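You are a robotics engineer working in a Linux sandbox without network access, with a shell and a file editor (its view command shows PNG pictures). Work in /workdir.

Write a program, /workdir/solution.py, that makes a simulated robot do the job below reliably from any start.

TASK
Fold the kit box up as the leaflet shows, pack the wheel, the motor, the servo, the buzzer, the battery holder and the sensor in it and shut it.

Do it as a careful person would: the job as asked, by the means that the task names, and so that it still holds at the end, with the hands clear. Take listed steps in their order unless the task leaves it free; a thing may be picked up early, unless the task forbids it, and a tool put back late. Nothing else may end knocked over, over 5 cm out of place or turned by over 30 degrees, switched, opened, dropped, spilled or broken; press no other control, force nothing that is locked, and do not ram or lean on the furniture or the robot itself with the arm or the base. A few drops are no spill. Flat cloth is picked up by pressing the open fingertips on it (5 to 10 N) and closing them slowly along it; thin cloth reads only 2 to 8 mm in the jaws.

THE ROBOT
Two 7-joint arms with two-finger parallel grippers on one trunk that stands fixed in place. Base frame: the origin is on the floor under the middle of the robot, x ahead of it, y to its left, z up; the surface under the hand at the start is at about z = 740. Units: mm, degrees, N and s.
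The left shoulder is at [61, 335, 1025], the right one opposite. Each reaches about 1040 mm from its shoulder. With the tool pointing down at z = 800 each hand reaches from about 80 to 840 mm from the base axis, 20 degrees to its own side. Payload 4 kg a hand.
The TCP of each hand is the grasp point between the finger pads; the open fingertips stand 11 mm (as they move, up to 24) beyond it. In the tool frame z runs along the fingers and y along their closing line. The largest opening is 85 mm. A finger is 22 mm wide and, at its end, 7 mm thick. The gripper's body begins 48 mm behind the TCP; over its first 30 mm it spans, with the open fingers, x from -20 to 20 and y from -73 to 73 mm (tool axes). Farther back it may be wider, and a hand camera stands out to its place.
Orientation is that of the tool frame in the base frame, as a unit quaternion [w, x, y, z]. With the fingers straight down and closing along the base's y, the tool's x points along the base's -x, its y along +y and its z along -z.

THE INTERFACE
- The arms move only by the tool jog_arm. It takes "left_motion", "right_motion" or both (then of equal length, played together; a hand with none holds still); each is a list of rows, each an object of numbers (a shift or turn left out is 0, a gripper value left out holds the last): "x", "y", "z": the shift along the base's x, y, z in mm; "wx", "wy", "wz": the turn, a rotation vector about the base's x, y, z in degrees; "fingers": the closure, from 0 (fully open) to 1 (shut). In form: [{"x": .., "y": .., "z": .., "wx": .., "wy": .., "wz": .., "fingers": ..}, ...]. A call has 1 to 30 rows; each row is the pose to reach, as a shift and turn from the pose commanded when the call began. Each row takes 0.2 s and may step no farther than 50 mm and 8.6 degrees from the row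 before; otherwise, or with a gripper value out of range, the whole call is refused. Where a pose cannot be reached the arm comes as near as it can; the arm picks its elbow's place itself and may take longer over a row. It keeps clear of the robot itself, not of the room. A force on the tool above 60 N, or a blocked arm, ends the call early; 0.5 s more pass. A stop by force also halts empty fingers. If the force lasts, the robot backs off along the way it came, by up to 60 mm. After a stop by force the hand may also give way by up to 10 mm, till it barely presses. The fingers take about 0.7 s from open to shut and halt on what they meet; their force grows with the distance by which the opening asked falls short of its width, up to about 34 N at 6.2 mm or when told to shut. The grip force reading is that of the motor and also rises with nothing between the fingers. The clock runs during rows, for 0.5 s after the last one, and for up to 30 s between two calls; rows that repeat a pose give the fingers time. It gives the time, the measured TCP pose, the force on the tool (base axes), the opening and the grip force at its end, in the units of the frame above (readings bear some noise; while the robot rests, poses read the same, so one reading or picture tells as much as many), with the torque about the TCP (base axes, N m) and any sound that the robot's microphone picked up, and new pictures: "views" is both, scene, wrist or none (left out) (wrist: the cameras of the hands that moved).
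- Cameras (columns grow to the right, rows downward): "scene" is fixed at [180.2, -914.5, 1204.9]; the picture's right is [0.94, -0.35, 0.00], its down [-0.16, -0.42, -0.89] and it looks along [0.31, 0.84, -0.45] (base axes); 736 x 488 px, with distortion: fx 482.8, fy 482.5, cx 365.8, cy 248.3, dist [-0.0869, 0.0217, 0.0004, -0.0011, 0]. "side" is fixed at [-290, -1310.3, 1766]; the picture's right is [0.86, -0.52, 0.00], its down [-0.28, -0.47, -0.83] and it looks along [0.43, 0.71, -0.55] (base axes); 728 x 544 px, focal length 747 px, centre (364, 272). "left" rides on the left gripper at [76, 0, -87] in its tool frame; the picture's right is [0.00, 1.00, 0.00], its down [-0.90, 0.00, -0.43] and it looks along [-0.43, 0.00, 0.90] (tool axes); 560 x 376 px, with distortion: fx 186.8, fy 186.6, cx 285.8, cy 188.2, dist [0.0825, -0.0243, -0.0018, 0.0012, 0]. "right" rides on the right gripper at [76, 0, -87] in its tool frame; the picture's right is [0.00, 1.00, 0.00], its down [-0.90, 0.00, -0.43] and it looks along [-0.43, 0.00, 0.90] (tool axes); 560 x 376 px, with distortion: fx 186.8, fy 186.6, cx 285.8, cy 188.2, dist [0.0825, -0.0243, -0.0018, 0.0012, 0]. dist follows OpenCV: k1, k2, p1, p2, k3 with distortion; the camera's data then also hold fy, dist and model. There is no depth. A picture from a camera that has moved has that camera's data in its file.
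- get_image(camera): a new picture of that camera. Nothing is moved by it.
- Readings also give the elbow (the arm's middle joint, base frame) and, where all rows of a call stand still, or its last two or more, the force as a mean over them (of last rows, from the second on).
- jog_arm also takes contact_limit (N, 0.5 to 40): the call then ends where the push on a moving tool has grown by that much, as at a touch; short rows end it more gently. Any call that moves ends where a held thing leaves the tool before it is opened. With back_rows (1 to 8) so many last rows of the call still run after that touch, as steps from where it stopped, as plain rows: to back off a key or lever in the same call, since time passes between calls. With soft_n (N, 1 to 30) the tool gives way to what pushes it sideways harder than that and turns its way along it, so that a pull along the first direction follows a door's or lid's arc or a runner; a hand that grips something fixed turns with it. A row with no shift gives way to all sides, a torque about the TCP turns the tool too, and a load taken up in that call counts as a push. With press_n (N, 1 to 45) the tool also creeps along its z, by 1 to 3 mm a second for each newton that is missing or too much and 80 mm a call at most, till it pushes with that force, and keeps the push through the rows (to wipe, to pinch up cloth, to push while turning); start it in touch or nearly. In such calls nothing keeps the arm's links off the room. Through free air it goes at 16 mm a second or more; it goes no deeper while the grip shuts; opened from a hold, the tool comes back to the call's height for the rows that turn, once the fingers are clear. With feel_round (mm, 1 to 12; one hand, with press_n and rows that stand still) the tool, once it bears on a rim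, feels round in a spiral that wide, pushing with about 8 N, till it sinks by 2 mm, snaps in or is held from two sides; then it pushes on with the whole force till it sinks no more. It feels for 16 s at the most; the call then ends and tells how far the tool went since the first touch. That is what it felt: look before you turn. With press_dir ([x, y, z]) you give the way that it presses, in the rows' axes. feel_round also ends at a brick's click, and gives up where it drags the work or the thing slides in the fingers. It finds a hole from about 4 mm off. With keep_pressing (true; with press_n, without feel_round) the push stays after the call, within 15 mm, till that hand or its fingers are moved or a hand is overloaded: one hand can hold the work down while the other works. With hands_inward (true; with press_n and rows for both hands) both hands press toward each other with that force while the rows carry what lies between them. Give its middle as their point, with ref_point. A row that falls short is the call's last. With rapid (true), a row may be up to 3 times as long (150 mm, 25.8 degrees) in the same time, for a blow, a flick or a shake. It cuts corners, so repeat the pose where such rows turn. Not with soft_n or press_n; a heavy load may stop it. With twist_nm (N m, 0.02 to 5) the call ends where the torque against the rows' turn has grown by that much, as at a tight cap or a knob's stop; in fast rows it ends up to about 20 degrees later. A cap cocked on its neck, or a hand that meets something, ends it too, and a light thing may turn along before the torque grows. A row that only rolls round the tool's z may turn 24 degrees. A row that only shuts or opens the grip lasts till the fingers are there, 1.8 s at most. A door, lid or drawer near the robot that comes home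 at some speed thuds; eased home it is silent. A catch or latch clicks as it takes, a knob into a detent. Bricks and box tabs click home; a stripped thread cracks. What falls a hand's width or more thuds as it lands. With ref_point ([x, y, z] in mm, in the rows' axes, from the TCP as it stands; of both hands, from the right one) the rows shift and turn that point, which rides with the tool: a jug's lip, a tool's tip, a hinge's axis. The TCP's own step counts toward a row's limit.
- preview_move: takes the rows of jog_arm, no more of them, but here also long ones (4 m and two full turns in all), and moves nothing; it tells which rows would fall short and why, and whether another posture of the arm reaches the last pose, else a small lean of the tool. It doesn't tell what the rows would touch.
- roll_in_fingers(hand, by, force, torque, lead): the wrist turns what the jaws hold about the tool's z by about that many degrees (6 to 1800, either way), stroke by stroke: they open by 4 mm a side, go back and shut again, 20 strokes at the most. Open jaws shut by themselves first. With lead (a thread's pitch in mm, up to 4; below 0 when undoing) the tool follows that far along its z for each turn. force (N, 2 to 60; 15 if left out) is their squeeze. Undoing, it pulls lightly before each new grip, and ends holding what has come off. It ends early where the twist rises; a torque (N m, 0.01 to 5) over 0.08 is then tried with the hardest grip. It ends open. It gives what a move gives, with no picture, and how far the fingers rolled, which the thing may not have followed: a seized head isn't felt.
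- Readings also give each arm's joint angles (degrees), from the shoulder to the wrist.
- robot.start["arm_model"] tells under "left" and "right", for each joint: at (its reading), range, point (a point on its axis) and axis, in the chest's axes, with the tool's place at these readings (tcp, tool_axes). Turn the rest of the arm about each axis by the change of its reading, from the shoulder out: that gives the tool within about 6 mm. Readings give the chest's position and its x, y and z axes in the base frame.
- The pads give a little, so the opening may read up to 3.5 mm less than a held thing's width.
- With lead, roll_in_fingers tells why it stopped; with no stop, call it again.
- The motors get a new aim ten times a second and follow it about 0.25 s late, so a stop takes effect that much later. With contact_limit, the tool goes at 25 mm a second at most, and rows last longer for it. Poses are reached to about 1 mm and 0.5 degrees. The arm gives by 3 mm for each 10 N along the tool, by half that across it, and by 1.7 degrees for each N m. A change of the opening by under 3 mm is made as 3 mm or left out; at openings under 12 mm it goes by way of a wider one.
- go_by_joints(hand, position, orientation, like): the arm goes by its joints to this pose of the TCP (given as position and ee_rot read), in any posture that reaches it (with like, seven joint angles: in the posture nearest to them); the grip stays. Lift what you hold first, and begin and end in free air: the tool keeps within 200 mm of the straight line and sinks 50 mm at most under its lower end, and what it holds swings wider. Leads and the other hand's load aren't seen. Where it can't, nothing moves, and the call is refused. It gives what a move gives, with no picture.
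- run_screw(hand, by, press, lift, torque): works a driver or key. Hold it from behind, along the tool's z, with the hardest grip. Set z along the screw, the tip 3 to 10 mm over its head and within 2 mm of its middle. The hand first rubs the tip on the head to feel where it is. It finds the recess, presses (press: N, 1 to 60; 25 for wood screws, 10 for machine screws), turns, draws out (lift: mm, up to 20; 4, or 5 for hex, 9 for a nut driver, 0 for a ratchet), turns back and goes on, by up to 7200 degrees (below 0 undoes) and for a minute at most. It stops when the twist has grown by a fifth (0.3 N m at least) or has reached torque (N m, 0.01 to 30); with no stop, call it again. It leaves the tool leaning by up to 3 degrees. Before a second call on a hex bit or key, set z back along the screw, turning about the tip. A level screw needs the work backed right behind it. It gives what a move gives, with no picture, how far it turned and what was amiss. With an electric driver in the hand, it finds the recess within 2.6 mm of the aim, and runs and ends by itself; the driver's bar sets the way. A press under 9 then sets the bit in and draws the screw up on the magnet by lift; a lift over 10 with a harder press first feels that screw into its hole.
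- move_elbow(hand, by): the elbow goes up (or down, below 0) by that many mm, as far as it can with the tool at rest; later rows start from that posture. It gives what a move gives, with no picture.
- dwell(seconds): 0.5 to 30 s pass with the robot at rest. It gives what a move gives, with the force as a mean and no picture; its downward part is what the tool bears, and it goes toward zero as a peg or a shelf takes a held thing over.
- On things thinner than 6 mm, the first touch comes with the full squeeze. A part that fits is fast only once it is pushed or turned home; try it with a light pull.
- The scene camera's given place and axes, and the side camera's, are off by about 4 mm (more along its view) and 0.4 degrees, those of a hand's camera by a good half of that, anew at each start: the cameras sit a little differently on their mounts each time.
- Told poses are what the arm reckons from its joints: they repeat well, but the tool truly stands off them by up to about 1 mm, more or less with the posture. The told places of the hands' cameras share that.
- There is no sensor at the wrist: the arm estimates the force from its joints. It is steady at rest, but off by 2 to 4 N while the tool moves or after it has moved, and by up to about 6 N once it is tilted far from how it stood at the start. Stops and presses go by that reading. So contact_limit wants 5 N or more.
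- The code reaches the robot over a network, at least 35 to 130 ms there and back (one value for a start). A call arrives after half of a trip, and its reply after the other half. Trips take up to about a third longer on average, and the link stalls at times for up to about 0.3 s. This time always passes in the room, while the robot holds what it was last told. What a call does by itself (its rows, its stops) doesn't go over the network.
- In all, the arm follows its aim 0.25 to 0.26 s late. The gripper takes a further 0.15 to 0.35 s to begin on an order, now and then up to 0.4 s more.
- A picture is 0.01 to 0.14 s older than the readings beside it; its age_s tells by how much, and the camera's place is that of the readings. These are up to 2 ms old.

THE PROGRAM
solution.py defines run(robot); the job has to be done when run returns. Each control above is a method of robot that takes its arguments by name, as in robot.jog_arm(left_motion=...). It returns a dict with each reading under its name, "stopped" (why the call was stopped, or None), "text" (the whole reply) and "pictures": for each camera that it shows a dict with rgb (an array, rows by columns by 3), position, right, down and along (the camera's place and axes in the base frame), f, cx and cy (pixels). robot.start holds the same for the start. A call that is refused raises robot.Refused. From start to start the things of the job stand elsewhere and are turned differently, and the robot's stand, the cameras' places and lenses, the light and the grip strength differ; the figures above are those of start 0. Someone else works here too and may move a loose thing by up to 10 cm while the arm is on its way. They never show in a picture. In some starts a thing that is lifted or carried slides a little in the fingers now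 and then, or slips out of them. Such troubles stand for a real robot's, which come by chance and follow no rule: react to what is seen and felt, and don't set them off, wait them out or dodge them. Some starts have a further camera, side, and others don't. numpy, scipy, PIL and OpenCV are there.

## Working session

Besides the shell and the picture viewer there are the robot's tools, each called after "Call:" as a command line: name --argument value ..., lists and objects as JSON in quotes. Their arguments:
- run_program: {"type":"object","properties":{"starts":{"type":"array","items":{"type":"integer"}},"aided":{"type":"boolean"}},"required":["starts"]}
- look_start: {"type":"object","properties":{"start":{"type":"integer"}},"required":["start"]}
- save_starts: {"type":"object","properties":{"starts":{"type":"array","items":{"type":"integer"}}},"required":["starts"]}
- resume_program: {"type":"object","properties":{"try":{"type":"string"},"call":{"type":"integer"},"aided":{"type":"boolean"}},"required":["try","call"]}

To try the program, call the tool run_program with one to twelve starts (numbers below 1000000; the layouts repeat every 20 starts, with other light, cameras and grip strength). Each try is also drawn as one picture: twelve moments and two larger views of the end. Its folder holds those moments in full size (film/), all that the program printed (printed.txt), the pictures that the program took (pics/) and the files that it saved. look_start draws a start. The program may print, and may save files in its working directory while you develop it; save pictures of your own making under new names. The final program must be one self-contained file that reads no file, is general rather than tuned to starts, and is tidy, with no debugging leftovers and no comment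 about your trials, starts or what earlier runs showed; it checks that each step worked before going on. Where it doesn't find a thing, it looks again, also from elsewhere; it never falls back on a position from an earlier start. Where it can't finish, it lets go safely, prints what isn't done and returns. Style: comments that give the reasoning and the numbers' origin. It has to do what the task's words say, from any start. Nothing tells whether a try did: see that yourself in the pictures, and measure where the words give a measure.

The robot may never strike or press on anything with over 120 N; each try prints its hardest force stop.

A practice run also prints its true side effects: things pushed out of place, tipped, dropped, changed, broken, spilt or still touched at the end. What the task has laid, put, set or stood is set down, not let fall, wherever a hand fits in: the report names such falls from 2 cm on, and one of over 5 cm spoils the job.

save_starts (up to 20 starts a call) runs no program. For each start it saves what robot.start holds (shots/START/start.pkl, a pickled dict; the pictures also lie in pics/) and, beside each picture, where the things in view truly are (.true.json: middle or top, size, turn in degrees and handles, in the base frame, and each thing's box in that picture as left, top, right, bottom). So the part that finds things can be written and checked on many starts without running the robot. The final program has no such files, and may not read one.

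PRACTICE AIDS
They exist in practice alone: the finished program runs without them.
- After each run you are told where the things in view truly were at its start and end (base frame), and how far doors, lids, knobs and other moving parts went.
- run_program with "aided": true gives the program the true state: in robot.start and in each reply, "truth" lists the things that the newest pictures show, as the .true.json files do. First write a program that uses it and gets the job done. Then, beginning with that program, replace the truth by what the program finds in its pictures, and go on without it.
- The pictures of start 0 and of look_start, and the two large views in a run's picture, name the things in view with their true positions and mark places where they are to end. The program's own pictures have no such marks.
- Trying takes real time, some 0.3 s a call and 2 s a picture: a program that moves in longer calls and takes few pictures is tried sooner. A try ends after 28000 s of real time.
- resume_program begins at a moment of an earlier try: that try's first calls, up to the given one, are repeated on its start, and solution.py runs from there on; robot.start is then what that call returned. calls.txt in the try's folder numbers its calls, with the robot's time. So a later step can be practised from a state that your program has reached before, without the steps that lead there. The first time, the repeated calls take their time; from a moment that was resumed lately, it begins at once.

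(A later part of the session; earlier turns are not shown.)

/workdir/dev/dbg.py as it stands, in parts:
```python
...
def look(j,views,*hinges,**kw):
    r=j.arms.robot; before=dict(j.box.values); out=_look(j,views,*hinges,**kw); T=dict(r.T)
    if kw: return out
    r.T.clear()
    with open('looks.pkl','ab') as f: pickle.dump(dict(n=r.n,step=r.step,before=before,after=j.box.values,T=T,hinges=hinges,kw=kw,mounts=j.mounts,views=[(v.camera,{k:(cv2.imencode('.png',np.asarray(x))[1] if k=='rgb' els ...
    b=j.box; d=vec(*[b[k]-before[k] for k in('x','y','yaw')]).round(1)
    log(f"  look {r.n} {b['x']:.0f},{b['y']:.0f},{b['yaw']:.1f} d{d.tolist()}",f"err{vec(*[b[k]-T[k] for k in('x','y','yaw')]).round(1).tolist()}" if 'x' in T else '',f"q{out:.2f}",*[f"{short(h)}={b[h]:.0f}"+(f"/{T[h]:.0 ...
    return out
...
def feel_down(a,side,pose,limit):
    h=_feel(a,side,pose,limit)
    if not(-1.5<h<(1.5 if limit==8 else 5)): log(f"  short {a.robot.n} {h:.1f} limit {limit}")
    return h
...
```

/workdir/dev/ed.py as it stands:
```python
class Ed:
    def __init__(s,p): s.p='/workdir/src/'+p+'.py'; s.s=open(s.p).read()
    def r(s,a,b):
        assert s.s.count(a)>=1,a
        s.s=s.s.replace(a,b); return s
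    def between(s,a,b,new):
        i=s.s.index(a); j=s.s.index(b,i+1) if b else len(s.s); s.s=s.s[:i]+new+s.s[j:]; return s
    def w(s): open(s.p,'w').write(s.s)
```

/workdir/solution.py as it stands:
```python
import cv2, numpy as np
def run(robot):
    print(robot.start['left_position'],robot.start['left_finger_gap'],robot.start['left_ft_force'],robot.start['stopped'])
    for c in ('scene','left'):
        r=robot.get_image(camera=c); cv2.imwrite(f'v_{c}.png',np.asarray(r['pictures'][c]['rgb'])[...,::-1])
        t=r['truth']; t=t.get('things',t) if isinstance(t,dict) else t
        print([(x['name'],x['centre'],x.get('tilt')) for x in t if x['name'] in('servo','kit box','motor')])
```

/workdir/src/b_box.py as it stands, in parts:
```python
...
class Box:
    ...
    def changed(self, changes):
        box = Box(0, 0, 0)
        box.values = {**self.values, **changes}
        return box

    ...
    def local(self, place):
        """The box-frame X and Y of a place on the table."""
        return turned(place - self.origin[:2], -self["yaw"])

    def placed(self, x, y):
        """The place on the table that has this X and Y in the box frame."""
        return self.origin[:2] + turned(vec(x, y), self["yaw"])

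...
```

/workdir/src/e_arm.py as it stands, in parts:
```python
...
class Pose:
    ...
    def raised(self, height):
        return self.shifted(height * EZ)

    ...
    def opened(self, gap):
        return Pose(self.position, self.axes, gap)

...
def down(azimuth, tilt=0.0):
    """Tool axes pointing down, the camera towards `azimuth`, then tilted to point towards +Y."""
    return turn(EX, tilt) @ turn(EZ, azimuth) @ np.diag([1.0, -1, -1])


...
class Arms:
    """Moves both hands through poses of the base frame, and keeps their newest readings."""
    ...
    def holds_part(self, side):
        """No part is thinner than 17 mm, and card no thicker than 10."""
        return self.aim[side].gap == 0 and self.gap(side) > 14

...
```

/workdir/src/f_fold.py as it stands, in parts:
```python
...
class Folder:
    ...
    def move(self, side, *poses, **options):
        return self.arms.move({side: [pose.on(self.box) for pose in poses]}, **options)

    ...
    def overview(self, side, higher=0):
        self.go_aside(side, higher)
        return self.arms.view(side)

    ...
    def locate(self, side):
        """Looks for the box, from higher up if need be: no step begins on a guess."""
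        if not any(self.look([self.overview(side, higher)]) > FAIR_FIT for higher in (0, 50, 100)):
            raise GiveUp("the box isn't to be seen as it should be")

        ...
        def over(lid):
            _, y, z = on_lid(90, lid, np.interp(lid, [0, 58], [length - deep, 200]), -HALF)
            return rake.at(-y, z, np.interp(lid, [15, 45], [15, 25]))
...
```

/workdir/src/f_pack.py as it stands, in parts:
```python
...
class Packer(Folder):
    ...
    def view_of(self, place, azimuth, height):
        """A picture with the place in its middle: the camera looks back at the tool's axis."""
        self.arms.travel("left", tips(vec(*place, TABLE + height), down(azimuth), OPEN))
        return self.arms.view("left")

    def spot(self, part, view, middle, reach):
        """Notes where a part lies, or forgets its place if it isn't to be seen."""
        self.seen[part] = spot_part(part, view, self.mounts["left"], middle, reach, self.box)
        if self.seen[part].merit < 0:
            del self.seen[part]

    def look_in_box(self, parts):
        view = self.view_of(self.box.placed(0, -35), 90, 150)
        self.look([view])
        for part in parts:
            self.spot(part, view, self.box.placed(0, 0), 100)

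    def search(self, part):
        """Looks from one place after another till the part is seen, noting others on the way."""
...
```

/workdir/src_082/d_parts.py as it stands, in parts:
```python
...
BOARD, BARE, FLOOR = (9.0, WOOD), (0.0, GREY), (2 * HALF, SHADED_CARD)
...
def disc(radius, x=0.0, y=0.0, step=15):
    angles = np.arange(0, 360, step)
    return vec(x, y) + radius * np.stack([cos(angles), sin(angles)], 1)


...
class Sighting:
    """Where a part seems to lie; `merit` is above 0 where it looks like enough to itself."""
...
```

View /workdir/v/m.png

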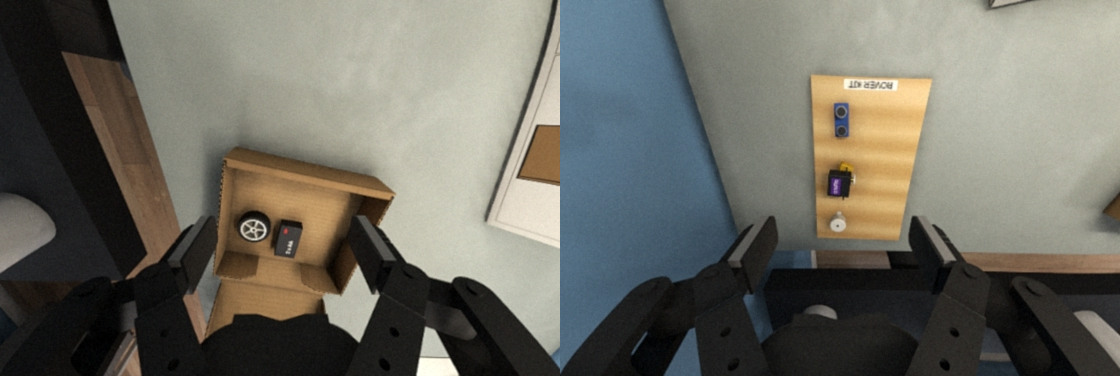

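```bash
cd /workdir && python3 - <<'P'
import sys; sys.path.insert(0,'dev')
from ed import Ed
e=Ed('f_pack')
e.between('    def look_in_box(self, parts):','    def search(self, part):','''    def look_in_box(self, parts):
        old, view = self.box, self.view_of(self.box.placed(0, -35), 90, 150)
        if self.look([view]) < FAIR_FIT:
            self.locate("left")
            view = self.view_of(self.box.placed(0, -35), 90, 150)
        self.follow_box(old)
        for part in parts:
            self.spot(part, view, self.box.placed(0, 0), 100)

    def follow_box(self, old):
        """If the box has moved by more than two views may differ, its load has gone with it."""
        spin = self.box["yaw"] - old["yaw"]
        if np.linalg.norm(self.box.origin - old.origin) > 6 or abs(spin) > 3:
            for sightings in (self.seen, self.felt):
                for part, seen in sightings.items():
                    if seen.ground is FLOOR:
                        place = self.box.placed(*old.local(seen.place))
                        sightings[part] = Sighting(part, 1, place, seen.yaw + spin, FLOOR)

''')
e.r('''            arms.move({"left": [take.raised(35)]}, step=12)''','''            arms.move({"left": [take.raised(CARRY)]}, step=12)''')
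e.r('''WAYS = disc(1, step=5).T
''','''WAYS = disc(1, step=5).T
# A part may slide down by the 17 mm that the pads cover, and yet has to clear others of 23 mm.
CARRY = 40.0
# To clear the walls, 54 mm above the floor, also with a long part that has swung end down.
LIFT_OVER = 80.0
''')
e.between('''        over = put.raised(68)''','''        short = arms.feel_down("left", put.raised(-4), 6)''','''        over = put.raised(LIFT_OVER)
        for pose in (before, before.raised(over.position[2] - before.position[2]), over):
            arms.move({"left": [pose]}, step=30)
            if not arms.holds_part("left"):
                return False
''')
e.r('''            arms.move({"left": path[::-1] + [start]}, step=30)
            arms.feel_down("left", start.raised(-45), 6)
''','''            arms.move({"left": [over, start.raised(LIFT_OVER - CARRY)]}, step=30)
            arms.feel_down("left", start.raised(-CARRY - 10), 6)
''')
e.w()
e=Ed('f_fold')
e.r('''        """Looks for the box, from higher up if need be: no step begins on a guess."""
        if not any(self.look([self.overview(side, higher)]) > FAIR_FIT for higher in (0, 50, 100)):
''','''        """Looks for the box, from higher up and farther round if need be: no step is a guess."""
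        if not any(self.look([self.overview(side, higher)], spans=(0, 30, span)) > FAIR_FIT
                   for higher, span in ((0, 110), (50, 110), (100, 160))):
''')
e.w()
e=Ed('c_see')
e.r('''    shifts = np.arange(-span, span + 1, 10)
    places = [box.changed({"x": box["x"] + x, "y": box["y"] + y, "yaw": box["yaw"] + yaw})
              for x in shifts for y in shifts for yaw in (-6, -3, 0, 3, 6)]
''','''    shifts, spins = np.arange(-span, span + 1, 10), np.linspace(-1, 1, 5) * max(span / 12, 6)
    places = [box.changed({"x": box["x"] + x, "y": box["y"] + y, "yaw": box["yaw"] + yaw})
              for x in shifts for y in shifts for yaw in spins]
''')
e.w()
P
sed -i 's/    if kw: return out/    if kw.get("spans")==(0,30): return out/' dev/dbg.py; sed -n '/^def spot_part/,$p' src/d_parts.py; sed -n '/^def match_part/,/^def spot_part/p' src/d_parts.py; grep -n "FLOOR\b.*=\|^BOARD\|GROUND" src/d_parts.py
```

```text
def spot_part(part, view, mount, middle, reach, box):
    """Looks for a part coarsely all round a place, then finely where it looks likeliest."""
    def grounds(place):
        return [FLOOR] if (abs(box.local(place)) < 90).all() else [BOARD, BARE]

    def matches(place, reach, cell, yaws, count=1):
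        found = [seen for ground in grounds(place)
                 for seen in match_part(part, view, mount, place, reach, cell, yaws, ground, count)]
        return sorted(found, key=lambda seen: -seen.merit)[:count]
    # The ends of most parts look alike from afar, so both ways round are tried again.
    steps = np.r_[-15:16:5, 165:196:5]
    seen = max((matches(seen.place, 16, 1.2, seen.yaw + steps)[0]
                for seen in matches(middle, reach, 2.5, range(0, 360, 15), 3)),
               key=lambda seen: seen.merit)
    return match_part(part, view, mount, seen.place, 2, 0.7, seen.yaw + np.arange(-3, 4),
                      seen.ground)[0]
def match_part(part, view, mount, middle, reach, cell, yaws, ground, count=1):
    """The best matches within `reach` of a place, in the view rectified at the part's top."""
    z, cells = TABLE + ground[0] + part.height, int((reach + 48) / cell)
    steps = cell * np.arange(-cells, cells + 1)
    x, y = np.meshgrid(middle[0] + steps, middle[1] + steps)
    pixels = view.project(np.stack([x, y, np.full(x.shape, z)], -1), mount)
    image = tones(sample(view.rgb, pixels))
    eye = view.mounted(mount)[0] - vec(*middle, TABLE + ground[0])
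    scores = np.array([correlation(image, *part.drawn(yaw, ground[1], cell, eye)) for yaw in yaws])
    within = view.holds(pixels, 12) & (np.hypot(x - middle[0], y - middle[1]) <= reach)
    best, found = np.where(within, scores.max(0), -1), []
    for _ in range(count):
        at = np.unravel_index(best.argmax(), best.shape)
        yaw = yaws[scores[:, at[0], at[1]].argmax()]
        found.append(Sighting(part, best[at], vec(x[at], y[at]), yaw, ground))
        best[np.hypot(x - x[at], y - y[at]) < 25] = -1
    return found


def spot_part(part, view, mount, middle, reach, box):
7:BOARD, BARE, FLOOR = (9.0, WOOD), (0.0, GREY), (2 * HALF, SHADED_CARD)
```

```bash
cd /workdir && for r in 08[3-9] 09[01] 102; do for d in runs/${r}_*; do cat $d/printed.txt $d/log.txt 2>/dev/null | grep -h "slipped out\|isn't where\|has failed\|Not yet\|Freeing\|Stopped" | sed 's/^ *PRINT //' | sort -u; done; done | sort | uniq -c | sort -rn; ls -d runs/08[3-9]_* runs/09[01]_* runs/102_* | wc -l; grep -h "tilt[1-9]" runs/08[3-9]_*/log.txt runs/102_*/log.txt | grep -v "z26" | head -20 | cut -c1-120; ./sm 102 | grep -v "^\[pack-ser\]" | cut -c1-150 | head -70
```

```text
      4 The buzzer isn't where it was seen.
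      4 Stopped at the back wall and lid: it hasn't worked in 3 tries.
      4 Not yet right: the back wall and lid.
      3 The sensor isn't where it was seen.
      3 The buzzer has slipped out of the fingers.
      3 The battery holder isn't where it was seen.
      2 The wheel isn't where it was seen.
      2 The wheel has slipped out of the fingers.
      2 The servo isn't where it was seen.
      2 The servo has slipped out of the fingers.
      2 The sensor has slipped out of the fingers.
      2 The motor isn't where it was seen.
      2 The motor has slipped out of the fingers.
      2 The grip on the servo has failed.
      2 The grip on the battery holder has failed.
      2 The battery holder has slipped out of the fingers.
      2 Not yet right: back.
      1 The grip on the wheel has failed.
      1 The grip on the buzzer has failed.
      1 Not yet right: pack-ser.
67
  see 642 ser r280 0.24 [456.0, 250.0] g9 err[10.1, 1.5],0 z24 tilt9
  see 645 ser r120 0.20 [455.0, 252.0] g9 err[10.9, -0.2],0 z24 tilt9
=== 102_start1001
[far] touch 51 -0.8 F7
[near] touch 85 -1.1 F8
[ear++] look 148 445,-140,-9.0 d[-0.0, -0.0, -0.0] err[0.6, -1.3, 0.0] q0.54 ear++=90/91
[frontup] touch 164 1.1 F12
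[roll] look 206 444,-142,-9.4 d[-0.0, 0.0, 0.0] err[-0.4, -0.6, -0.4] q0.87 front=89/90 top=100/89 inner=87/90
[back] touch 228 -0.5 F12
[pack-bat] see 356 whe r280 0.05 [346.0, 314.0] g9 err[0.7, 0.2],0 z9 tilt0
[pack-bat] see 356 buz r280 0.03 [397.0, 379.0] g9 err[-2.1, 1.1],2 z9 tilt0
[pack-mot] short 422 5.8 limit 6
[pack-buz] elbow 371.0
[finished] # finished 506 1134.5 1044
=== 102_start11211
[far] touch 51 0.5 F8
[near] touch 68 -2.6 F6
[frontup] touch 147 0.8 F7
[roll] look 187 461,-140,-8.6 d[0.0, 0.0, -0.0] err[0.1, -1.2, 0.4] q0.82 front=90/90 top=99/86 inner=86/94
[back] look 194 459,-141,-8.6 d[-2.0, -1.0, 0.0] err[-0.9, -1.2, 0.4] q0.78 (top 86) (inner 94)
[back] touch 209 -0.5 F10
[pack-bat] short 349 5.6 limit 6
[pack-sen] elbow 363.9
[finished] # finished 487 1125.7 1024
=== 102_start212
[far] touch 51 -0.5 F7
[near] touch 85 -2.2 F7
[frontup] touch 164 0.5 F7
[frontup] elbow 349.1
[roll] peak 26
[back] touch 227 -0.7 F8
[pack-whe] elbow 355.1
[finished] # finished 504 1135.6 1052
=== 102_start217
[far] touch 51 -2.2 F7
[near] touch 84 -0.5 F9
[frontup] touch 162 1.2 F10
[frontup] elbow 358.0
[back] touch 225 -0.1 F7
[finished] # finished 503 1110.0 1061
=== 102_start221
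[far] touch 51 -0.8 F6
[near] touch 84 -1.1 F7
[frontup] touch 162 0.4 F9
[frontup] elbow 340.1
[back] touch 225 -1.4 F8
[pack-bat] see 353 buz r280 0.04 [398.0, 380.0] g9 err[-2.3, -0.6],-15 z9 tilt0
[pack-bat] short 365 5.5 limit 6
[pack-whe] short 383 6.0 limit 6
[pack-mot] short 419 5.1 limit 6
[pack-buz] short 437 5.7 limit 6
[pack-buz] elbow 370.0
[finished] # finished 503 1107.4 1064
=== 102_start231
[far] touch 51 -1.0 F7
[near] touch 67 -1.9 F4
[frontup] touch 146 1.3 F8
[roll] look 187 463,-140,-8.8 d[-0.0, -0.0, -0.0] err[-0.1, -1.1, 0.2] q0.84 front=89/90 top=101/89 inner=87/90
[back] touch 209 -0.9 F6
[pack-buz] STOP 420 stopped in row 15 (left hand): the held thing left the tool; the commanded pose is now the measured one
[pack-buz] short 420 19.7 limit 6
[pack-buz] gap 420 0.0
[pack-buz] PRINT The buzzer has slipped out of the fingers.
[pack-buz] STOP 421 stopped in row 2 (left hand): the held thing left the tool; the commanded pose is now the measured one
[pack-sen] elbow 363.1
[finished] # finished 485 1147.2 1045
=== 102_start303
[far] touch 51 -1.7 F7
[near] touch 68 -1.1 F9
[frontup] touch 147 1.6 F11
[frontup] elbow 353.9
[back] touch 210 -0.4 F6
```

```bash
cd /workdir && cat > dev/inject.py <<'E'

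# practice only: let each part fall once at a random moment of its carry
import random
_put=Job.put_in; _jog=Arms.jog; DROP={'at':None,'done':set()}
def put_in(j,part,put):
    if part.name not in DROP['done']:
        DROP['done'].add(part.name); DROP['at']=random.choice([0,0,1,2,2,2,3,3])
    try: return _put(j,part,put)
    finally: DROP['at']=None
def jog(a,batch,options):
    if DROP['at'] is None: return _jog(a,batch,options)
    DROP['at']-=1
    if DROP['at']>=0: return _jog(a,batch,options)
    DROP['at']=None; rows=batch['left']; i=random.randrange(max(len(rows)*(1 if options else 2)//2,1)); g=a.gap('left')+7
    log('  DROP',a.robot.n,SPY.job.box.local(rows[i].position[:2]).round().tolist(),'z',round(rows[i].position[2]-24-TABLE))
    _jog(a,{'left':rows[:i]+[rows[i].opened(g)]*4},{}) ; _jog(a,{'left':[rows[i].opened(g)]*2},{})
    if options: return _jog(a,{'left':[rows[i].raised(10)]*5},{})
    return _jog(a,{'left':(rows[i:]+[rows[-1]]*4)[:30]},{})
Job.put_in=put_in; Arms.jog=jog
E
./mkd && cat dev/inject.py >> solution.py && python3 -m py_compile solution.py
```

```text
(no output)
```

Call:
run_program --starts '[400,402,404,406,409,413,415,418]' --aided true

```text
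start 400: the program ran to its end; ended at 1559 s after 643 calls; force stops 0; side effects: sensor was let fall 4 cm into its place; picture: runs/106_start400/film.png
truly, at the start (base frame, mm): kit box middle [449.0, -160.0, 741.0], turned 172.0 degrees; wheel middle [654.0, 232.0, 758.0], turned -113.0 degrees; kit box inside top [449.0, -162.0, 743.0], turned 172.0 degrees; motor middle [569.0, 267.0, 760.0], turned -21.0 degrees; servo middle [537.0, 194.0, 759.0], turned -26.0 degrees; buzzer middle [620.0, 155.0, 758.0], turned -28.0 degrees; battery holder middle [481.0, 305.0, 758.0], turned -25.0 degrees; sensor middle [449.0, 232.0, 758.0], turned -20.0 degrees; kit box left side middle [571.0, -177.0, 741.0], turned to 0.0 degrees (shut 90.0, open 0.0); kit box left front ear middle [586.0, -60.0, 741.0], turned to -0.0 degrees (shut 90.0, open 0.0); kit box front wall middle [465.0, -43.0, 741.0], turned to -0.0 degrees (shut 90.0, open 0.0); kit box wall top middle [469.0, -13.0, 741.0], turned to -0.0 degrees (shut 90.0, open 0.0); kit box inner wall middle [473.0, 16.0, 741.0], turned to -0.0 degrees (shut 90.0, open 0.0); goods board middle [545.0, 233.0, 744.0], turned -113.0 degrees; kit box left back ear middle [555.0, -293.0, 741.0], turned to 0.0 degrees (shut 90.0, open 0.0); kit box back wall middle [433.0, -277.0, 741.0], turned to -0.0 degrees (shut 90.0, open 0.0)
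truly, at the end (base frame, mm): kit box middle [458.0, -197.0, 741.0], turned 180.0 degrees; wheel middle [405.0, -217.0, 752.0], turned 178.0 degrees; kit box inside top [458.0, -198.0, 743.0], turned 180.0 degrees; motor middle [463.0, -160.0, 754.0], turned -90.0 degrees; servo middle [510.0, -223.0, 753.0], turned 0.0 degrees; buzzer middle [416.0, -151.0, 752.0], turned -88.0 degrees; battery holder middle [457.0, -236.0, 752.0], turned -90.0 degrees; sensor middle [504.0, -153.0, 752.0], turned -93.0 degrees; kit box right lid wing middle [366.0, -200.0, 773.0], turned to 90.9 degrees (shut 90.0, open 0.0); kit box right side middle [361.0, -196.0, 768.0], turned to 89.7 degrees (shut 90.0, open 0.0); kit box lid middle [458.0, -204.0, 793.0], turned to 93.0 degrees (shut 90.0, open 0.0); kit box right back ear middle [390.0, -285.0, 768.0], turned to 89.5 degrees (shut 90.0, open 0.0); kit box right front ear middle [391.0, -108.0, 768.0], turned to 89.6 degrees (shut 90.0, open 0.0); kit box wall top middle [459.0, -108.0, 794.0], turned to 93.8 degrees (shut 90.0, open 0.0); kit box back wall middle [458.0, -289.0, 768.0], turned to 87.7 degrees (shut 90.0, open 0.0); kit box lid flap middle [458.0, -116.0, 770.0], turned to 86.7 degrees (shut 90.0, open 0.0)
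truly, parts that move: kit box left side turns from 90 (shut) to 0 (open) degrees: 0 at the start, 0 to 151.9 on the way, 89.7 at the end; kit box left front ear turns from 90 (shut) to 0 (open) degrees: -0 at the start, -47.7 to 156.3 on the way, 89.6 at the end; kit box front wall turns from 90 (shut) to 0 (open) degrees: -0 at the start, -0 to 90.6 on the way, 89.5 at the end; kit box wall top turns from 90 (shut) to 0 (open) degrees: -0 at the start, -0 to 98.3 on the way, 93.8 at the end; kit box inner wall turns from 90 (shut) to 0 (open) degrees: -0 at the start, -0.4 to 109.3 on the way, 85.4 at the end; kit box left back ear turns from 90 (shut) to 0 (open) degrees: 0 at the start, -47.6 to 156.1 on the way, 89.5 at the end; kit box back wall turns from 90 (shut) to 0 (open) degrees: -0 at the start, -0 to 90.5 on the way, 87.7 at the end; kit box right back ear turns from 90 (shut) to 0 (open) degrees: 0 at the start, -32.8 to 156 on the way, 89.5 at the end

start 402: the program ran to its end; ended at 1465 s after 601 calls; force stops 0; side effects: kit motor was dropped, not set down; motor was let fall 7 cm into its place; servo was let fall 5 cm into its place; picture: runs/106_start402/film.png
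truly, at the start (base frame, mm): kit box middle [467.0, -45.0, 741.0], turned 165.0 degrees; wheel middle [394.0, 265.0, 758.0], turned 97.0 degrees; kit box inside top [467.0, -47.0, 743.0], turned 165.0 degrees; motor middle [484.0, 279.0, 760.0], turned -171.0 degrees; servo middle [475.0, 357.0, 759.0], turned -176.0 degrees; buzzer middle [383.0, 349.0, 758.0], turned -178.0 degrees; battery holder middle [580.0, 291.0, 758.0], turned -175.0 degrees; sensor middle [570.0, 370.0, 758.0], turned -170.0 degrees; goods board middle [488.0, 320.0, 744.0], turned 97.0 degrees; kit box right side middle [349.0, -12.0, 741.0], turned to 0.0 degrees (shut 90.0, open 0.0); kit box right front ear middle [380.0, 101.0, 741.0], turned to -0.0 degrees (shut 90.0, open 0.0); kit box right back ear middle [318.0, -126.0, 741.0], turned to 0.0 degrees (shut 90.0, open 0.0); kit box front wall middle [499.0, 69.0, 741.0], turned to -0.0 degrees (shut 90.0, open 0.0); kit box back wall middle [436.0, -159.0, 741.0], turned to -0.0 degrees (shut 90.0, open 0.0); kit box wall top middle [507.0, 98.0, 741.0], turned to -0.0 degrees (shut 90.0, open 0.0); kit box inner wall middle [515.0, 126.0, 741.0], turned to -0.0 degrees (shut 90.0, open 0.0)
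truly, at the end (base frame, mm): kit box middle [457.0, -199.0, 741.0], turned -180.0 degrees; wheel middle [403.0, -222.0, 752.0], turned 0.0 degrees; kit box inside top [457.0, -200.0, 743.0], turned -180.0 degrees; motor middle [461.0, -162.0, 754.0], turned 90.0 degrees; servo middle [511.0, -225.0, 753.0], turned -178.0 degrees; buzzer middle [414.0, -154.0, 752.0], turned 87.0 degrees; sensor middle [503.0, -153.0, 752.0], turned 91.0 degrees; kit box right lid wing middle [364.0, -203.0, 773.0], turned to 88.0 degrees (shut 90.0, open 0.0); kit box right side middle [360.0, -199.0, 768.0], turned to 89.7 degrees (shut 90.0, open 0.0); kit box lid middle [457.0, -206.0, 794.0], turned to 92.9 degrees (shut 90.0, open 0.0); kit box right back ear middle [390.0, -287.0, 768.0], turned to 89.5 degrees (shut 90.0, open 0.0); kit box right front ear middle [389.0, -110.0, 768.0], turned to 89.6 degrees (shut 90.0, open 0.0); kit box wall top middle [456.0, -110.0, 794.0], turned to 94.2 degrees (shut 90.0, open 0.0); kit box back wall middle [457.0, -291.0, 768.0], turned to 87.6 degrees (shut 90.0, open 0.0); kit box lid flap middle [456.0, -118.0, 771.0], turned to 86.8 degrees (shut 90.0, open 0.0); kit box inner wall middle [456.0, -114.0, 768.0], turned to 85.0 degrees (shut 90.0, open 0.0)
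truly, parts that move: kit box right side turns from 90 (shut) to 0 (open) degrees: 0 at the start, 0 to 147.3 on the way, 89.7 at the end; kit box right front ear turns from 90 (shut) to 0 (open) degrees: -0 at the start, -29.6 to 156 on the way, 89.6 at the end; kit box right back ear turns from 90 (shut) to 0 (open) degrees: 0 at the start, -29.6 to 156 on the way, 89.5 at the end; kit box front wall turns from 90 (shut) to 0 (open) degrees: -0 at the start, -0 to 90.5 on the way, 89.5 at the end; kit box back wall turns from 90 (shut) to 0 (open) degrees: -0 at the start, -0 to 90.5 on the way, 87.6 at the end; kit box wall top turns from 90 (shut) to 0 (open) degrees: -0 at the start, -0 to 98.6 on the way, 94.2 at the end; kit box inner wall turns from 90 (shut) to 0 (open) degrees: -0 at the start, -0.6 to 108.4 on the way, 85 at the end; kit box left side turns from 90 (shut) to 0 (open) degrees: 0 at the start, 0 to 154.2 on the way, 89.8 at the end

start 404: the program ran to its end; ended at 944 s after 413 calls; force stops 0; side effects: kit wheel was dropped, not set down; wheel was let fall 7 cm into its place; picture: runs/106_start404/film.png
truly, at the start (base frame, mm): kit box middle [517.0, -138.0, 741.0], turned 178.0 degrees; wheel middle [622.0, 239.0, 758.0], turned -112.0 degrees; kit box inside top [517.0, -140.0, 743.0], turned 178.0 degrees; motor middle [536.0, 271.0, 760.0], turned -20.0 degrees; servo middle [507.0, 198.0, 759.0], turned -25.0 degrees; buzzer middle [591.0, 161.0, 758.0], turned -27.0 degrees; battery holder middle [446.0, 307.0, 758.0], turned -24.0 degrees; sensor middle [417.0, 232.0, 758.0], turned -19.0 degrees; goods board middle [513.0, 237.0, 744.0], turned -112.0 degrees; kit box right front ear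 middle [398.0, -17.0, 741.0], turned to -0.0 degrees (shut 90.0, open 0.0); kit box front wall middle [521.0, -20.0, 741.0], turned to -0.0 degrees (shut 90.0, open 0.0); kit box right side middle [394.0, -134.0, 741.0], turned to 0.0 degrees (shut 90.0, open 0.0); kit box wall top middle [522.0, 10.0, 741.0], turned to -0.0 degrees (shut 90.0, open 0.0); kit box inner wall middle [523.0, 40.0, 741.0], turned to -0.0 degrees (shut 90.0, open 0.0); kit box left front ear middle [644.0, -24.0, 741.0], turned to -0.0 degrees (shut 90.0, open 0.0); kit box right back ear middle [391.0, -252.0, 741.0], turned to 0.0 degrees (shut 90.0, open 0.0)
truly, at the end (base frame, mm): kit box middle [456.0, -197.0, 741.0], turned -180.0 degrees; wheel middle [457.0, -180.0, 761.0], turned -145.0 degrees; kit box inside top [456.0, -198.0, 743.0], turned -180.0 degrees; motor middle [536.0, 271.0, 760.0], turned -20.0 degrees; servo middle [507.0, 198.0, 759.0], turned -25.0 degrees; buzzer middle [591.0, 161.0, 758.0], turned -27.0 degrees; battery holder middle [457.0, -236.0, 752.0], turned -90.0 degrees; sensor middle [417.0, 232.0, 758.0], turned -19.0 degrees; kit box lid flap middle [458.0, -468.0, 888.0], turned to 59.0 degrees (shut 90.0, open 0.0); kit box wall top middle [456.0, -108.0, 795.0], turned to 90.0 degrees (shut 90.0, open 0.0); kit box inner wall middle [456.0, -112.0, 768.0], turned to 89.2 degrees (shut 90.0, open 0.0); kit box front wall middle [456.0, -105.0, 768.0], turned to 89.5 degrees (shut 90.0, open 0.0); kit box right front ear middle [388.0, -108.0, 768.0], turned to 89.6 degrees (shut 90.0, open 0.0); kit box left front ear middle [523.0, -108.0, 768.0], turned to 89.6 degrees (shut 90.0, open 0.0); kit box right side middle [359.0, -197.0, 768.0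], turned to 89.2 degrees (shut 90.0, open 0.0); kit box left side middle [553.0, -196.0, 768.0], turned to 89.2 degrees (shut 90.0, open 0.0)
truly, parts that move: kit box right front ear turns from 90 (shut) to 0 (open) degrees: -0 at the start, -40.8 to 156 on the way, 89.6 at the end; kit box front wall turns from 90 (shut) to 0 (open) degrees: -0 at the start, -0 to 90.6 on the way, 89.5 at the end; kit box right side turns from 90 (shut) to 0 (open) degrees: 0 at the start, 0 to 150 on the way, 89.2 at the end; kit box wall top turns from 90 (shut) to 0 (open) degrees: -0 at the start, -0 to 98.4 on the way, 90 at the end; kit box inner wall turns from 90 (shut) to 0 (open) degrees: -0 at the start, -0.4 to 109.5 on the way, 89.2 at the end; kit box left front ear turns from 90 (shut) to 0 (open) degrees: -0 at the start, -47.5 to 156.6 on the way, 89.6 at the end; kit box right back ear turns from 90 (shut) to 0 (open) degrees: 0 at the start, -40.8 to 155.7 on the way, 89.9 at the end; kit box back wall turns from 90 (shut) to 0 (open) degrees: -0 at the start, -0 to 14.7 on the way, 14.7 at the end

start 406: the program ran to its end; ended at 2208 s after 778 calls; force stops 0; side effects: kit motor was dropped, not set down; kit servo was dropped, not set down; kit buzzer was dropped, not set down; motor was let fall 5 cm into its place; servo was let fall 8 cm into its place; buzzer was let fall 8 cm into its place; picture: runs/106_start406/film.png
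truly, at the start (base frame, mm): kit box middle [454.0, -112.0, 741.0], turned -158.0 degrees; wheel middle [541.0, 137.0, 758.0], turned 157.0 degrees; kit box inside top [454.0, -113.0, 743.0], turned -158.0 degrees; motor middle [575.0, 222.0, 760.0], turned -111.0 degrees; servo middle [503.0, 254.0, 759.0], turned -116.0 degrees; buzzer middle [464.0, 171.0, 758.0], turned -118.0 degrees; battery holder middle [614.0, 310.0, 758.0], turned -115.0 degrees; sensor middle [540.0, 342.0, 758.0], turned -110.0 degrees; kit box front wall middle [410.0, -2.0, 741.0], turned to -0.0 degrees (shut 90.0, open 0.0); kit box wall top middle [398.0, 26.0, 741.0], turned to -0.0 degrees (shut 90.0, open 0.0); kit box left side middle [568.0, -66.0, 741.0], turned to 0.0 degrees (shut 90.0, open 0.0); kit box left front ear middle [524.0, 43.0, 741.0], turned to -0.0 degrees (shut 90.0, open 0.0); kit box inner wall middle [387.0, 53.0, 741.0], turned to -0.0 degrees (shut 90.0, open 0.0); kit box right side middle [339.0, -158.0, 741.0], turned to 0.0 degrees (shut 90.0, open 0.0); kit box back wall middle [497.0, -222.0, 741.0], turned to -0.0 degrees (shut 90.0, open 0.0); goods board middle [542.0, 246.0, 744.0], turned 157.0 degrees
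truly, at the end (base frame, mm): kit box middle [457.0, -199.0, 741.0], turned 179.0 degrees; wheel middle [404.0, -223.0, 752.0], turned 170.0 degrees; kit box inside top [457.0, -201.0, 743.0], turned 179.0 degrees; motor middle [436.0, -164.0, 754.0], turned -91.0 degrees; servo middle [494.0, -155.0, 753.0], turned -177.0 degrees; buzzer middle [406.0, -126.0, 758.0], turned -178.0 degrees; battery holder middle [456.0, -237.0, 752.0], turned -91.0 degrees; sensor middle [540.0, 342.0, 758.0], turned -110.0 degrees; kit box wall top middle [459.0, -111.0, 794.0], turned to 91.2 degrees (shut 90.0, open 0.0); kit box right front ear middle [391.0, -110.0, 768.0], turned to 89.6 degrees (shut 90.0, open 0.0); kit box inner wall middle [459.0, -115.0, 768.0], turned to 88.0 degrees (shut 90.0, open 0.0); kit box front wall middle [459.0, -107.0, 768.0], turned to 89.5 degrees (shut 90.0, open 0.0); kit box right side middle [360.0, -198.0, 768.0], turned to 89.4 degrees (shut 90.0, open 0.0); kit box left front ear middle [526.0, -112.0, 768.0], turned to 89.6 degrees (shut 90.0, open 0.0); kit box right back ear middle [388.0, -286.0, 768.0], turned to 90.0 degrees (shut 90.0, open 0.0); kit box left side middle [554.0, -201.0, 768.0], turned to 89.4 degrees (shut 90.0, open 0.0)
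truly, parts that move: kit box front wall turns from 90 (shut) to 0 (open) degrees: -0 at the start, -0 to 90.5 on the way, 89.5 at the end; kit box wall top turns from 90 (shut) to 0 (open) degrees: -0 at the start, -0.2 to 97.7 on the way, 91.2 at the end; kit box left side turns from 90 (shut) to 0 (open) degrees: 0 at the start, 0 to 152.1 on the way, 89.4 at the end; kit box left front ear turns from 90 (shut) to 0 (open) degrees: -0 at the start, -48.4 to 156.4 on the way, 89.6 at the end; kit box inner wall turns from 90 (shut) to 0 (open) degrees: -0 at the start, -0.8 to 109.1 on the way, 88 at the end; kit box right side turns from 90 (shut) to 0 (open) degrees: 0 at the start, 0 to 149.2 on the way, 89.4 at the end; kit box back wall turns from 90 (shut) to 0 (open) degrees: -0 at the start, -0 to 19.3 on the way, 18.8 at the end; kit box right back ear turns from 90 (shut) to 0 (open) degrees: 0 at the start, -37.4 to 155.8 on the way, 90 at the end

start 409: the program ran to its end; ended at 1337 s after 563 calls; force stops 0; side effects: kit sensor was dropped, not set down; kit motor was dropped, not set down; motor was let fall 7 cm into its place; sensor was let fall 8 cm into its place; picture: runs/106_start409/film.png
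truly, at the start (base frame, mm): kit box middle [462.0, -133.0, 741.0], turned 175.0 degrees; wheel middle [343.0, 239.0, 758.0], turned 80.0 degrees; kit box inside top [462.0, -135.0, 743.0], turned 175.0 degrees; motor middle [433.0, 225.0, 760.0], turned 172.0 degrees; servo middle [448.0, 303.0, 759.0], turned 167.0 degrees; buzzer middle [358.0, 322.0, 758.0], turned 165.0 degrees; battery holder middle [528.0, 207.0, 758.0], turned 168.0 degrees; sensor middle [543.0, 286.0, 758.0], turned 173.0 degrees; kit box left side middle [585.0, -144.0, 741.0], turned to 0.0 degrees (shut 90.0, open 0.0); box leaflet middle [750.0, -75.0, 873.0], turned -96.0 degrees; kit box left front ear middle [595.0, -27.0, 741.0], turned to -0.0 degrees (shut 90.0, open 0.0); kit box front wall middle [472.0, -15.0, 741.0], turned to -0.0 degrees (shut 90.0, open 0.0); kit box wall top middle [475.0, 14.0, 741.0], turned to -0.0 degrees (shut 90.0, open 0.0); kit box inner wall middle [478.0, 44.0, 741.0], turned to -0.0 degrees (shut 90.0, open 0.0); kit box left back ear middle [574.0, -261.0, 741.0], turned to 0.0 degrees (shut 90.0, open 0.0); kit box back wall middle [452.0, -251.0, 741.0], turned to -0.0 degrees (shut 90.0, open 0.0)
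truly, at the end (base frame, mm): kit box middle [458.0, -197.0, 741.0], turned -180.0 degrees; wheel middle [403.0, -223.0, 752.0], turned 109.0 degrees; kit box inside top [458.0, -199.0, 743.0], turned -180.0 degrees; motor middle [442.0, -183.0, 764.0], turned -111.0 degrees; servo middle [511.0, -222.0, 753.0], turned -180.0 degrees; buzzer middle [411.0, -164.0, 752.0], turned 123.0 degrees; battery holder middle [459.0, -238.0, 752.0], turned 90.0 degrees; sensor middle [501.0, -164.0, 752.0], turned -82.0 degrees; kit box right lid wing middle [367.0, -202.0, 773.0], turned to 92.4 degrees (shut 90.0, open 0.0); kit box right side middle [362.0, -198.0, 768.0], turned to 89.6 degrees (shut 90.0, open 0.0); kit box lid middle [459.0, -204.0, 793.0], turned to 93.0 degrees (shut 90.0, open 0.0); kit box right back ear middle [392.0, -286.0, 768.0], turned to 89.5 degrees (shut 90.0, open 0.0); kit box right front ear middle [391.0, -109.0, 768.0], turned to 89.6 degrees (shut 90.0, open 0.0); kit box wall top middle [458.0, -109.0, 794.0], turned to 92.6 degrees (shut 90.0, open 0.0); kit box back wall middle [459.0, -290.0, 768.0], turned to 87.7 degrees (shut 90.0, open 0.0); kit box lid flap middle [458.0, -117.0, 770.0], turned to 86.7 degrees (shut 90.0, open 0.0)
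truly, parts that move: kit box left side turns from 90 (shut) to 0 (open) degrees: 0 at the start, 0 to 153.8 on the way, 89.7 at the end; kit box left front ear turns from 90 (shut) to 0 (open) degrees: -0 at the start, -54.5 to 156.1 on the way, 89.6 at the end; kit box front wall turns from 90 (shut) to 0 (open) degrees: -0 at the start, -0 to 90.5 on the way, 89.5 at the end; kit box wall top turns from 90 (shut) to 0 (open) degrees: -0 at the start, -0 to 97.9 on the way, 92.6 at the end; kit box inner wall turns from 90 (shut) to 0 (open) degrees: -0 at the start, -0 to 109.1 on the way, 86.6 at the end; kit box left back ear turns from 90 (shut) to 0 (open) degrees: 0 at the start, -54.4 to 156.6 on the way, 89.5 at the end; kit box back wall turns from 90 (shut) to 0 (open) degrees: -0 at the start, -0 to 90.5 on the way, 87.7 at the end; kit box right back ear turns from 90 (shut) to 0 (open) degrees: 0 at the start, -33.8 to 156.4 on the way, 89.5 at the end

start 413: the program ran to its end; ended at 1082 s after 466 calls; force stops 0; side effects: kit servo was dropped, not set down; servo was let fall 8 cm into its place; picture: runs/106_start413/film.png
truly, at the start (base frame, mm): kit box middle [454.0, -43.0, 741.0], turned 161.0 degrees; wheel middle [488.0, 440.0, 758.0], turned -23.0 degrees; kit box inside top [454.0, -44.0, 743.0], turned 161.0 degrees; motor middle [454.0, 355.0, 760.0], turned 69.0 degrees; servo middle [527.0, 324.0, 759.0], turned 64.0 degrees; buzzer middle [566.0, 408.0, 758.0], turned 62.0 degrees; battery holder middle [417.0, 267.0, 758.0], turned 65.0 degrees; sensor middle [490.0, 235.0, 758.0], turned 70.0 degrees; kit box right front ear middle [377.0, 109.0, 741.0], turned to -0.0 degrees (shut 90.0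, open 0.0); kit box right side middle [338.0, -2.0, 741.0], turned to 0.0 degrees (shut 90.0, open 0.0); goods board middle [488.0, 332.0, 744.0], turned -23.0 degrees; kit box front wall middle [493.0, 69.0, 741.0], turned to -0.0 degrees (shut 90.0, open 0.0); kit box wall top middle [503.0, 97.0, 741.0], turned to -0.0 degrees (shut 90.0, open 0.0); kit box inner wall middle [513.0, 125.0, 741.0], turned to -0.0 degrees (shut 90.0, open 0.0); kit box right back ear middle [299.0, -113.0, 741.0], turned to 0.0 degrees (shut 90.0, open 0.0); kit box back wall middle [415.0, -154.0, 741.0], turned to -0.0 degrees (shut 90.0, open 0.0)
truly, at the end (base frame, mm): kit box middle [458.0, -196.0, 741.0], turned 180.0 degrees; wheel middle [402.0, -222.0, 752.0], turned 36.0 degrees; kit box inside top [458.0, -198.0, 743.0], turned 180.0 degrees; motor middle [454.0, 355.0, 760.0], turned 69.0 degrees; servo middle [500.0, -163.0, 753.0], turned -6.0 degrees; buzzer middle [566.0, 408.0, 758.0], turned 62.0 degrees; battery holder middle [457.0, -235.0, 752.0], turned 90.0 degrees; sensor middle [490.0, 235.0, 758.0], turned 70.0 degrees; kit box lid flap middle [457.0, -450.0, 907.0], turned to 59.6 degrees (shut 90.0, open 0.0); kit box wall top middle [458.0, -107.0, 794.0], turned to 94.0 degrees (shut 90.0, open 0.0); kit box inner wall middle [458.0, -111.0, 768.0], turned to 85.2 degrees (shut 90.0, open 0.0); kit box front wall middle [458.0, -104.0, 768.0], turned to 89.5 degrees (shut 90.0, open 0.0); kit box right front ear middle [390.0, -107.0, 768.0], turned to 89.6 degrees (shut 90.0, open 0.0); kit box left front ear middle [525.0, -107.0, 768.0], turned to 89.6 degrees (shut 90.0, open 0.0); kit box right side middle [361.0, -196.0, 768.0], turned to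 89.7 degrees (shut 90.0, open 0.0); kit box left side middle [554.0, -196.0, 768.0], turned to 89.7 degrees (shut 90.0, open 0.0)
truly, parts that move: kit box right front ear turns from 90 (shut) to 0 (open) degrees: -0 at the start, -29.1 to 155.6 on the way, 89.6 at the end; kit box right side turns from 90 (shut) to 0 (open) degrees: 0 at the start, 0 to 147.2 on the way, 89.7 at the end; kit box front wall turns from 90 (shut) to 0 (open) degrees: -0 at the start, -0 to 90.6 on the way, 89.5 at the end; kit box wall top turns from 90 (shut) to 0 (open) degrees: -0 at the start, -0.7 to 98.5 on the way, 94 at the end; kit box inner wall turns from 90 (shut) to 0 (open) degrees: -0 at the start, -1.4 to 109.2 on the way, 85.2 at the end; kit box right back ear turns from 90 (shut) to 0 (open) degrees: 0 at the start, -29 to 156 on the way, 90.1 at the end; kit box back wall turns from 90 (shut) to 0 (open) degrees: -0 at the start, -0 to 20.4 on the way, 20.3 at the end; kit box left back ear turns from 90 (shut) to 0 (open) degrees: 0 at the start, -52.9 to 156.4 on the way, 90.3 at the end

start 415: the program ran to its end; ended at 1652 s after 673 calls; force stops 0; side effects: kit wheel was dropped, not set down; kit servo was dropped, not set down; kit buzzer was dropped, not set down; wheel was let fall 7 cm into its place; servo was let fall 8 cm into its place; buzzer was let fall 8 cm into its place; picture: runs/106_start415/film.png
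truly, at the start (base frame, mm): kit box middle [412.0, -80.0, 741.0], turned -164.0 degrees; wheel middle [518.0, 267.0, 758.0], turned -90.0 degrees; kit box inside top [413.0, -81.0, 743.0], turned -164.0 degrees; motor middle [426.0, 265.0, 760.0], turned 2.0 degrees; servo middle [427.0, 186.0, 759.0], turned -3.0 degrees; buzzer middle [518.0, 183.0, 758.0], turned -5.0 degrees; battery holder middle [330.0, 264.0, 758.0], turned -2.0 degrees; sensor middle [330.0, 184.0, 758.0], turned 3.0 degrees; kit box left side middle [531.0, -45.0, 741.0], turned to 0.0 degrees (shut 90.0, open 0.0); kit box front wall middle [379.0, 34.0, 741.0], turned to -0.0 degrees (shut 90.0, open 0.0); kit box left front ear middle [498.0, 67.0, 741.0], turned to -0.0 degrees (shut 90.0, open 0.0); kit box wall top middle [371.0, 63.0, 741.0], turned to -0.0 degrees (shut 90.0, open 0.0); kit box back wall middle [445.0, -193.0, 741.0], turned to -0.0 degrees (shut 90.0, open 0.0); kit box left back ear middle [563.0, -158.0, 741.0], turned to 0.0 degrees (shut 90.0, open 0.0); kit box inner wall middle [363.0, 91.0, 741.0], turned to -0.0 degrees (shut 90.0, open 0.0); kit box right side middle [294.0, -114.0, 741.0], turned to 0.0 degrees (shut 90.0, open 0.0)
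truly, at the end (base frame, mm): kit box middle [456.0, -195.0, 741.0], turned -180.0 degrees; wheel middle [403.0, -219.0, 752.0], turned 180.0 degrees; kit box inside top [456.0, -197.0, 743.0], turned -180.0 degrees; motor middle [460.0, -158.0, 754.0], turned -90.0 degrees; servo middle [509.0, -221.0, 753.0], turned 1.0 degrees; buzzer middle [453.0, -36.0, 749.0], turned 73.0 degrees; battery holder middle [456.0, -234.0, 752.0], turned 91.0 degrees; sensor middle [330.0, 184.0, 758.0], turned 3.0 degrees; kit box wall top middle [456.0, -107.0, 794.0], turned to 92.4 degrees (shut 90.0, open 0.0); kit box front wall middle [456.0, -103.0, 768.0], turned to 89.5 degrees (shut 90.0, open 0.0); kit box inner wall middle [456.0, -111.0, 768.0], turned to 86.8 degrees (shut 90.0, open 0.0); kit box right front ear middle [389.0, -107.0, 768.0], turned to 89.6 degrees (shut 90.0, open 0.0); kit box left front ear middle [524.0, -107.0, 768.0], turned to 89.6 degrees (shut 90.0, open 0.0); kit box lid flap middle [457.0, -465.0, 891.0], turned to 59.3 degrees (shut 90.0, open 0.0); kit box right side middle [360.0, -195.0, 768.0], turned to 89.5 degrees (shut 90.0, open 0.0); kit box left side middle [553.0, -195.0, 768.0], turned to 89.7 degrees (shut 90.0, open 0.0)
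truly, parts that move: kit box left side turns from 90 (shut) to 0 (open) degrees: 0 at the start, 0 to 154.7 on the way, 89.7 at the end; kit box front wall turns from 90 (shut) to 0 (open) degrees: -0 at the start, -0 to 90.5 on the way, 89.5 at the end; kit box left front ear turns from 90 (shut) to 0 (open) degrees: -0 at the start, -57.6 to 155.6 on the way, 89.6 at the end; kit box wall top turns from 90 (shut) to 0 (open) degrees: -0 at the start, -0 to 98.3 on the way, 92.4 at the end; kit box back wall turns from 90 (shut) to 0 (open) degrees: -0 at the start, -0 to 16 on the way, 16 at the end; kit box left back ear turns from 90 (shut) to 0 (open) degrees: 0 at the start, -57.6 to 156.5 on the way, 90.2 at the end; kit box inner wall turns from 90 (shut) to 0 (open) degrees: -0 at the start, -0 to 108.8 on the way, 86.8 at the end; kit box right side turns from 90 (shut) to 0 (open) degrees: 0 at the start, 0 to 147.6 on the way, 89.5 at the end

start 418: the program ran to its end; ended at 1015 s after 441 calls; force stops 0; side effects: kit wheel was dropped, not set down; kit battery was dropped, not set down; wheel was let fall 5 cm into its place; servo was let fall 4 cm into its place; battery holder was let fall 6 cm into its place; picture: runs/106_start418/film.png
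truly, at the start (base frame, mm): kit box middle [376.0, -79.0, 741.0], turned -179.0 degrees; wheel middle [543.0, 255.0, 758.0], turned -131.0 degrees; kit box inside top [376.0, -81.0, 743.0], turned -179.0 degrees; motor middle [473.0, 314.0, 760.0], turned -39.0 degrees; servo middle [421.0, 254.0, 759.0], turned -44.0 degrees; buzzer middle [488.0, 192.0, 758.0], turned -46.0 degrees; battery holder middle [401.0, 377.0, 758.0], turned -43.0 degrees; sensor middle [348.0, 317.0, 758.0], turned -38.0 degrees; kit box front wall middle [374.0, 39.0, 741.0], turned to -0.0 degrees (shut 90.0, open 0.0); kit box wall top middle [374.0, 69.0, 741.0], turned to -0.0 degrees (shut 90.0, open 0.0); kit box inner wall middle [373.0, 98.0, 741.0], turned to -0.0 degrees (shut 90.0, open 0.0); goods board middle [441.0, 289.0, 744.0], turned -131.0 degrees; kit box left front ear middle [497.0, 40.0, 741.0], turned to -0.0 degrees (shut 90.0, open 0.0); kit box right front ear middle [251.0, 37.0, 741.0], turned to -0.0 degrees (shut 90.0, open 0.0); kit box left side middle [499.0, -77.0, 741.0], turned to 0.0 degrees (shut 90.0, open 0.0); kit box right side middle [253.0, -81.0, 741.0], turned to 0.0 degrees (shut 90.0, open 0.0)
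truly, at the end (base frame, mm): kit box middle [443.0, -198.0, 741.0], turned 180.0 degrees; wheel middle [388.0, -222.0, 752.0], turned -143.0 degrees; kit box inside top [443.0, -200.0, 743.0], turned 180.0 degrees; motor middle [473.0, 314.0, 760.0], turned -39.0 degrees; servo middle [403.0, 162.0, 761.0], turned -34.0 degrees; buzzer middle [488.0, 192.0, 758.0], turned -46.0 degrees; battery holder middle [443.0, -238.0, 752.0], turned -90.0 degrees; sensor middle [348.0, 317.0, 758.0], turned -38.0 degrees; kit box lid flap middle [443.0, -463.0, 896.0], turned to 58.4 degrees (shut 90.0, open 0.0); kit box wall top middle [443.0, -110.0, 794.0], turned to 93.9 degrees (shut 90.0, open 0.0); kit box front wall middle [443.0, -106.0, 768.0], turned to 89.5 degrees (shut 90.0, open 0.0); kit box inner wall middle [443.0, -113.0, 768.0], turned to 85.3 degrees (shut 90.0, open 0.0); kit box left front ear middle [510.0, -110.0, 768.0], turned to 89.6 degrees (shut 90.0, open 0.0); kit box right front ear middle [376.0, -110.0, 768.0], turned to 89.6 degrees (shut 90.0, open 0.0); kit box left side middle [540.0, -198.0, 768.0], turned to 89.8 degrees (shut 90.0, open 0.0); kit box right side middle [346.0, -198.0, 768.0], turned to 89.7 degrees (shut 90.0, open 0.0)
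truly, parts that move: kit box front wall turns from 90 (shut) to 0 (open) degrees: -0 at the start, -0 to 90.5 on the way, 89.5 at the end; kit box wall top turns from 90 (shut) to 0 (open) degrees: -0 at the start, -0.2 to 97.5 on the way, 93.9 at the end; kit box inner wall turns from 90 (shut) to 0 (open) degrees: -0 at the start, -0.7 to 109 on the way, 85.3 at the end; kit box left front ear turns from 90 (shut) to 0 (open) degrees: -0 at the start, -60.5 to 157.2 on the way, 89.6 at the end; kit box right front ear turns from 90 (shut) to 0 (open) degrees: -0 at the start, -33.5 to 155.2 on the way, 89.6 at the end; kit box left side turns from 90 (shut) to 0 (open) degrees: 0 at the start, 0 to 155.5 on the way, 89.8 at the end; kit box right side turns from 90 (shut) to 0 (open) degrees: 0 at the start, 0 to 148.2 on the way, 89.7 at the end; kit box back wall turns from 90 (shut) to 0 (open) degrees: -0 at the start, -0 to 16.8 on the way, 16.8 at the end
```

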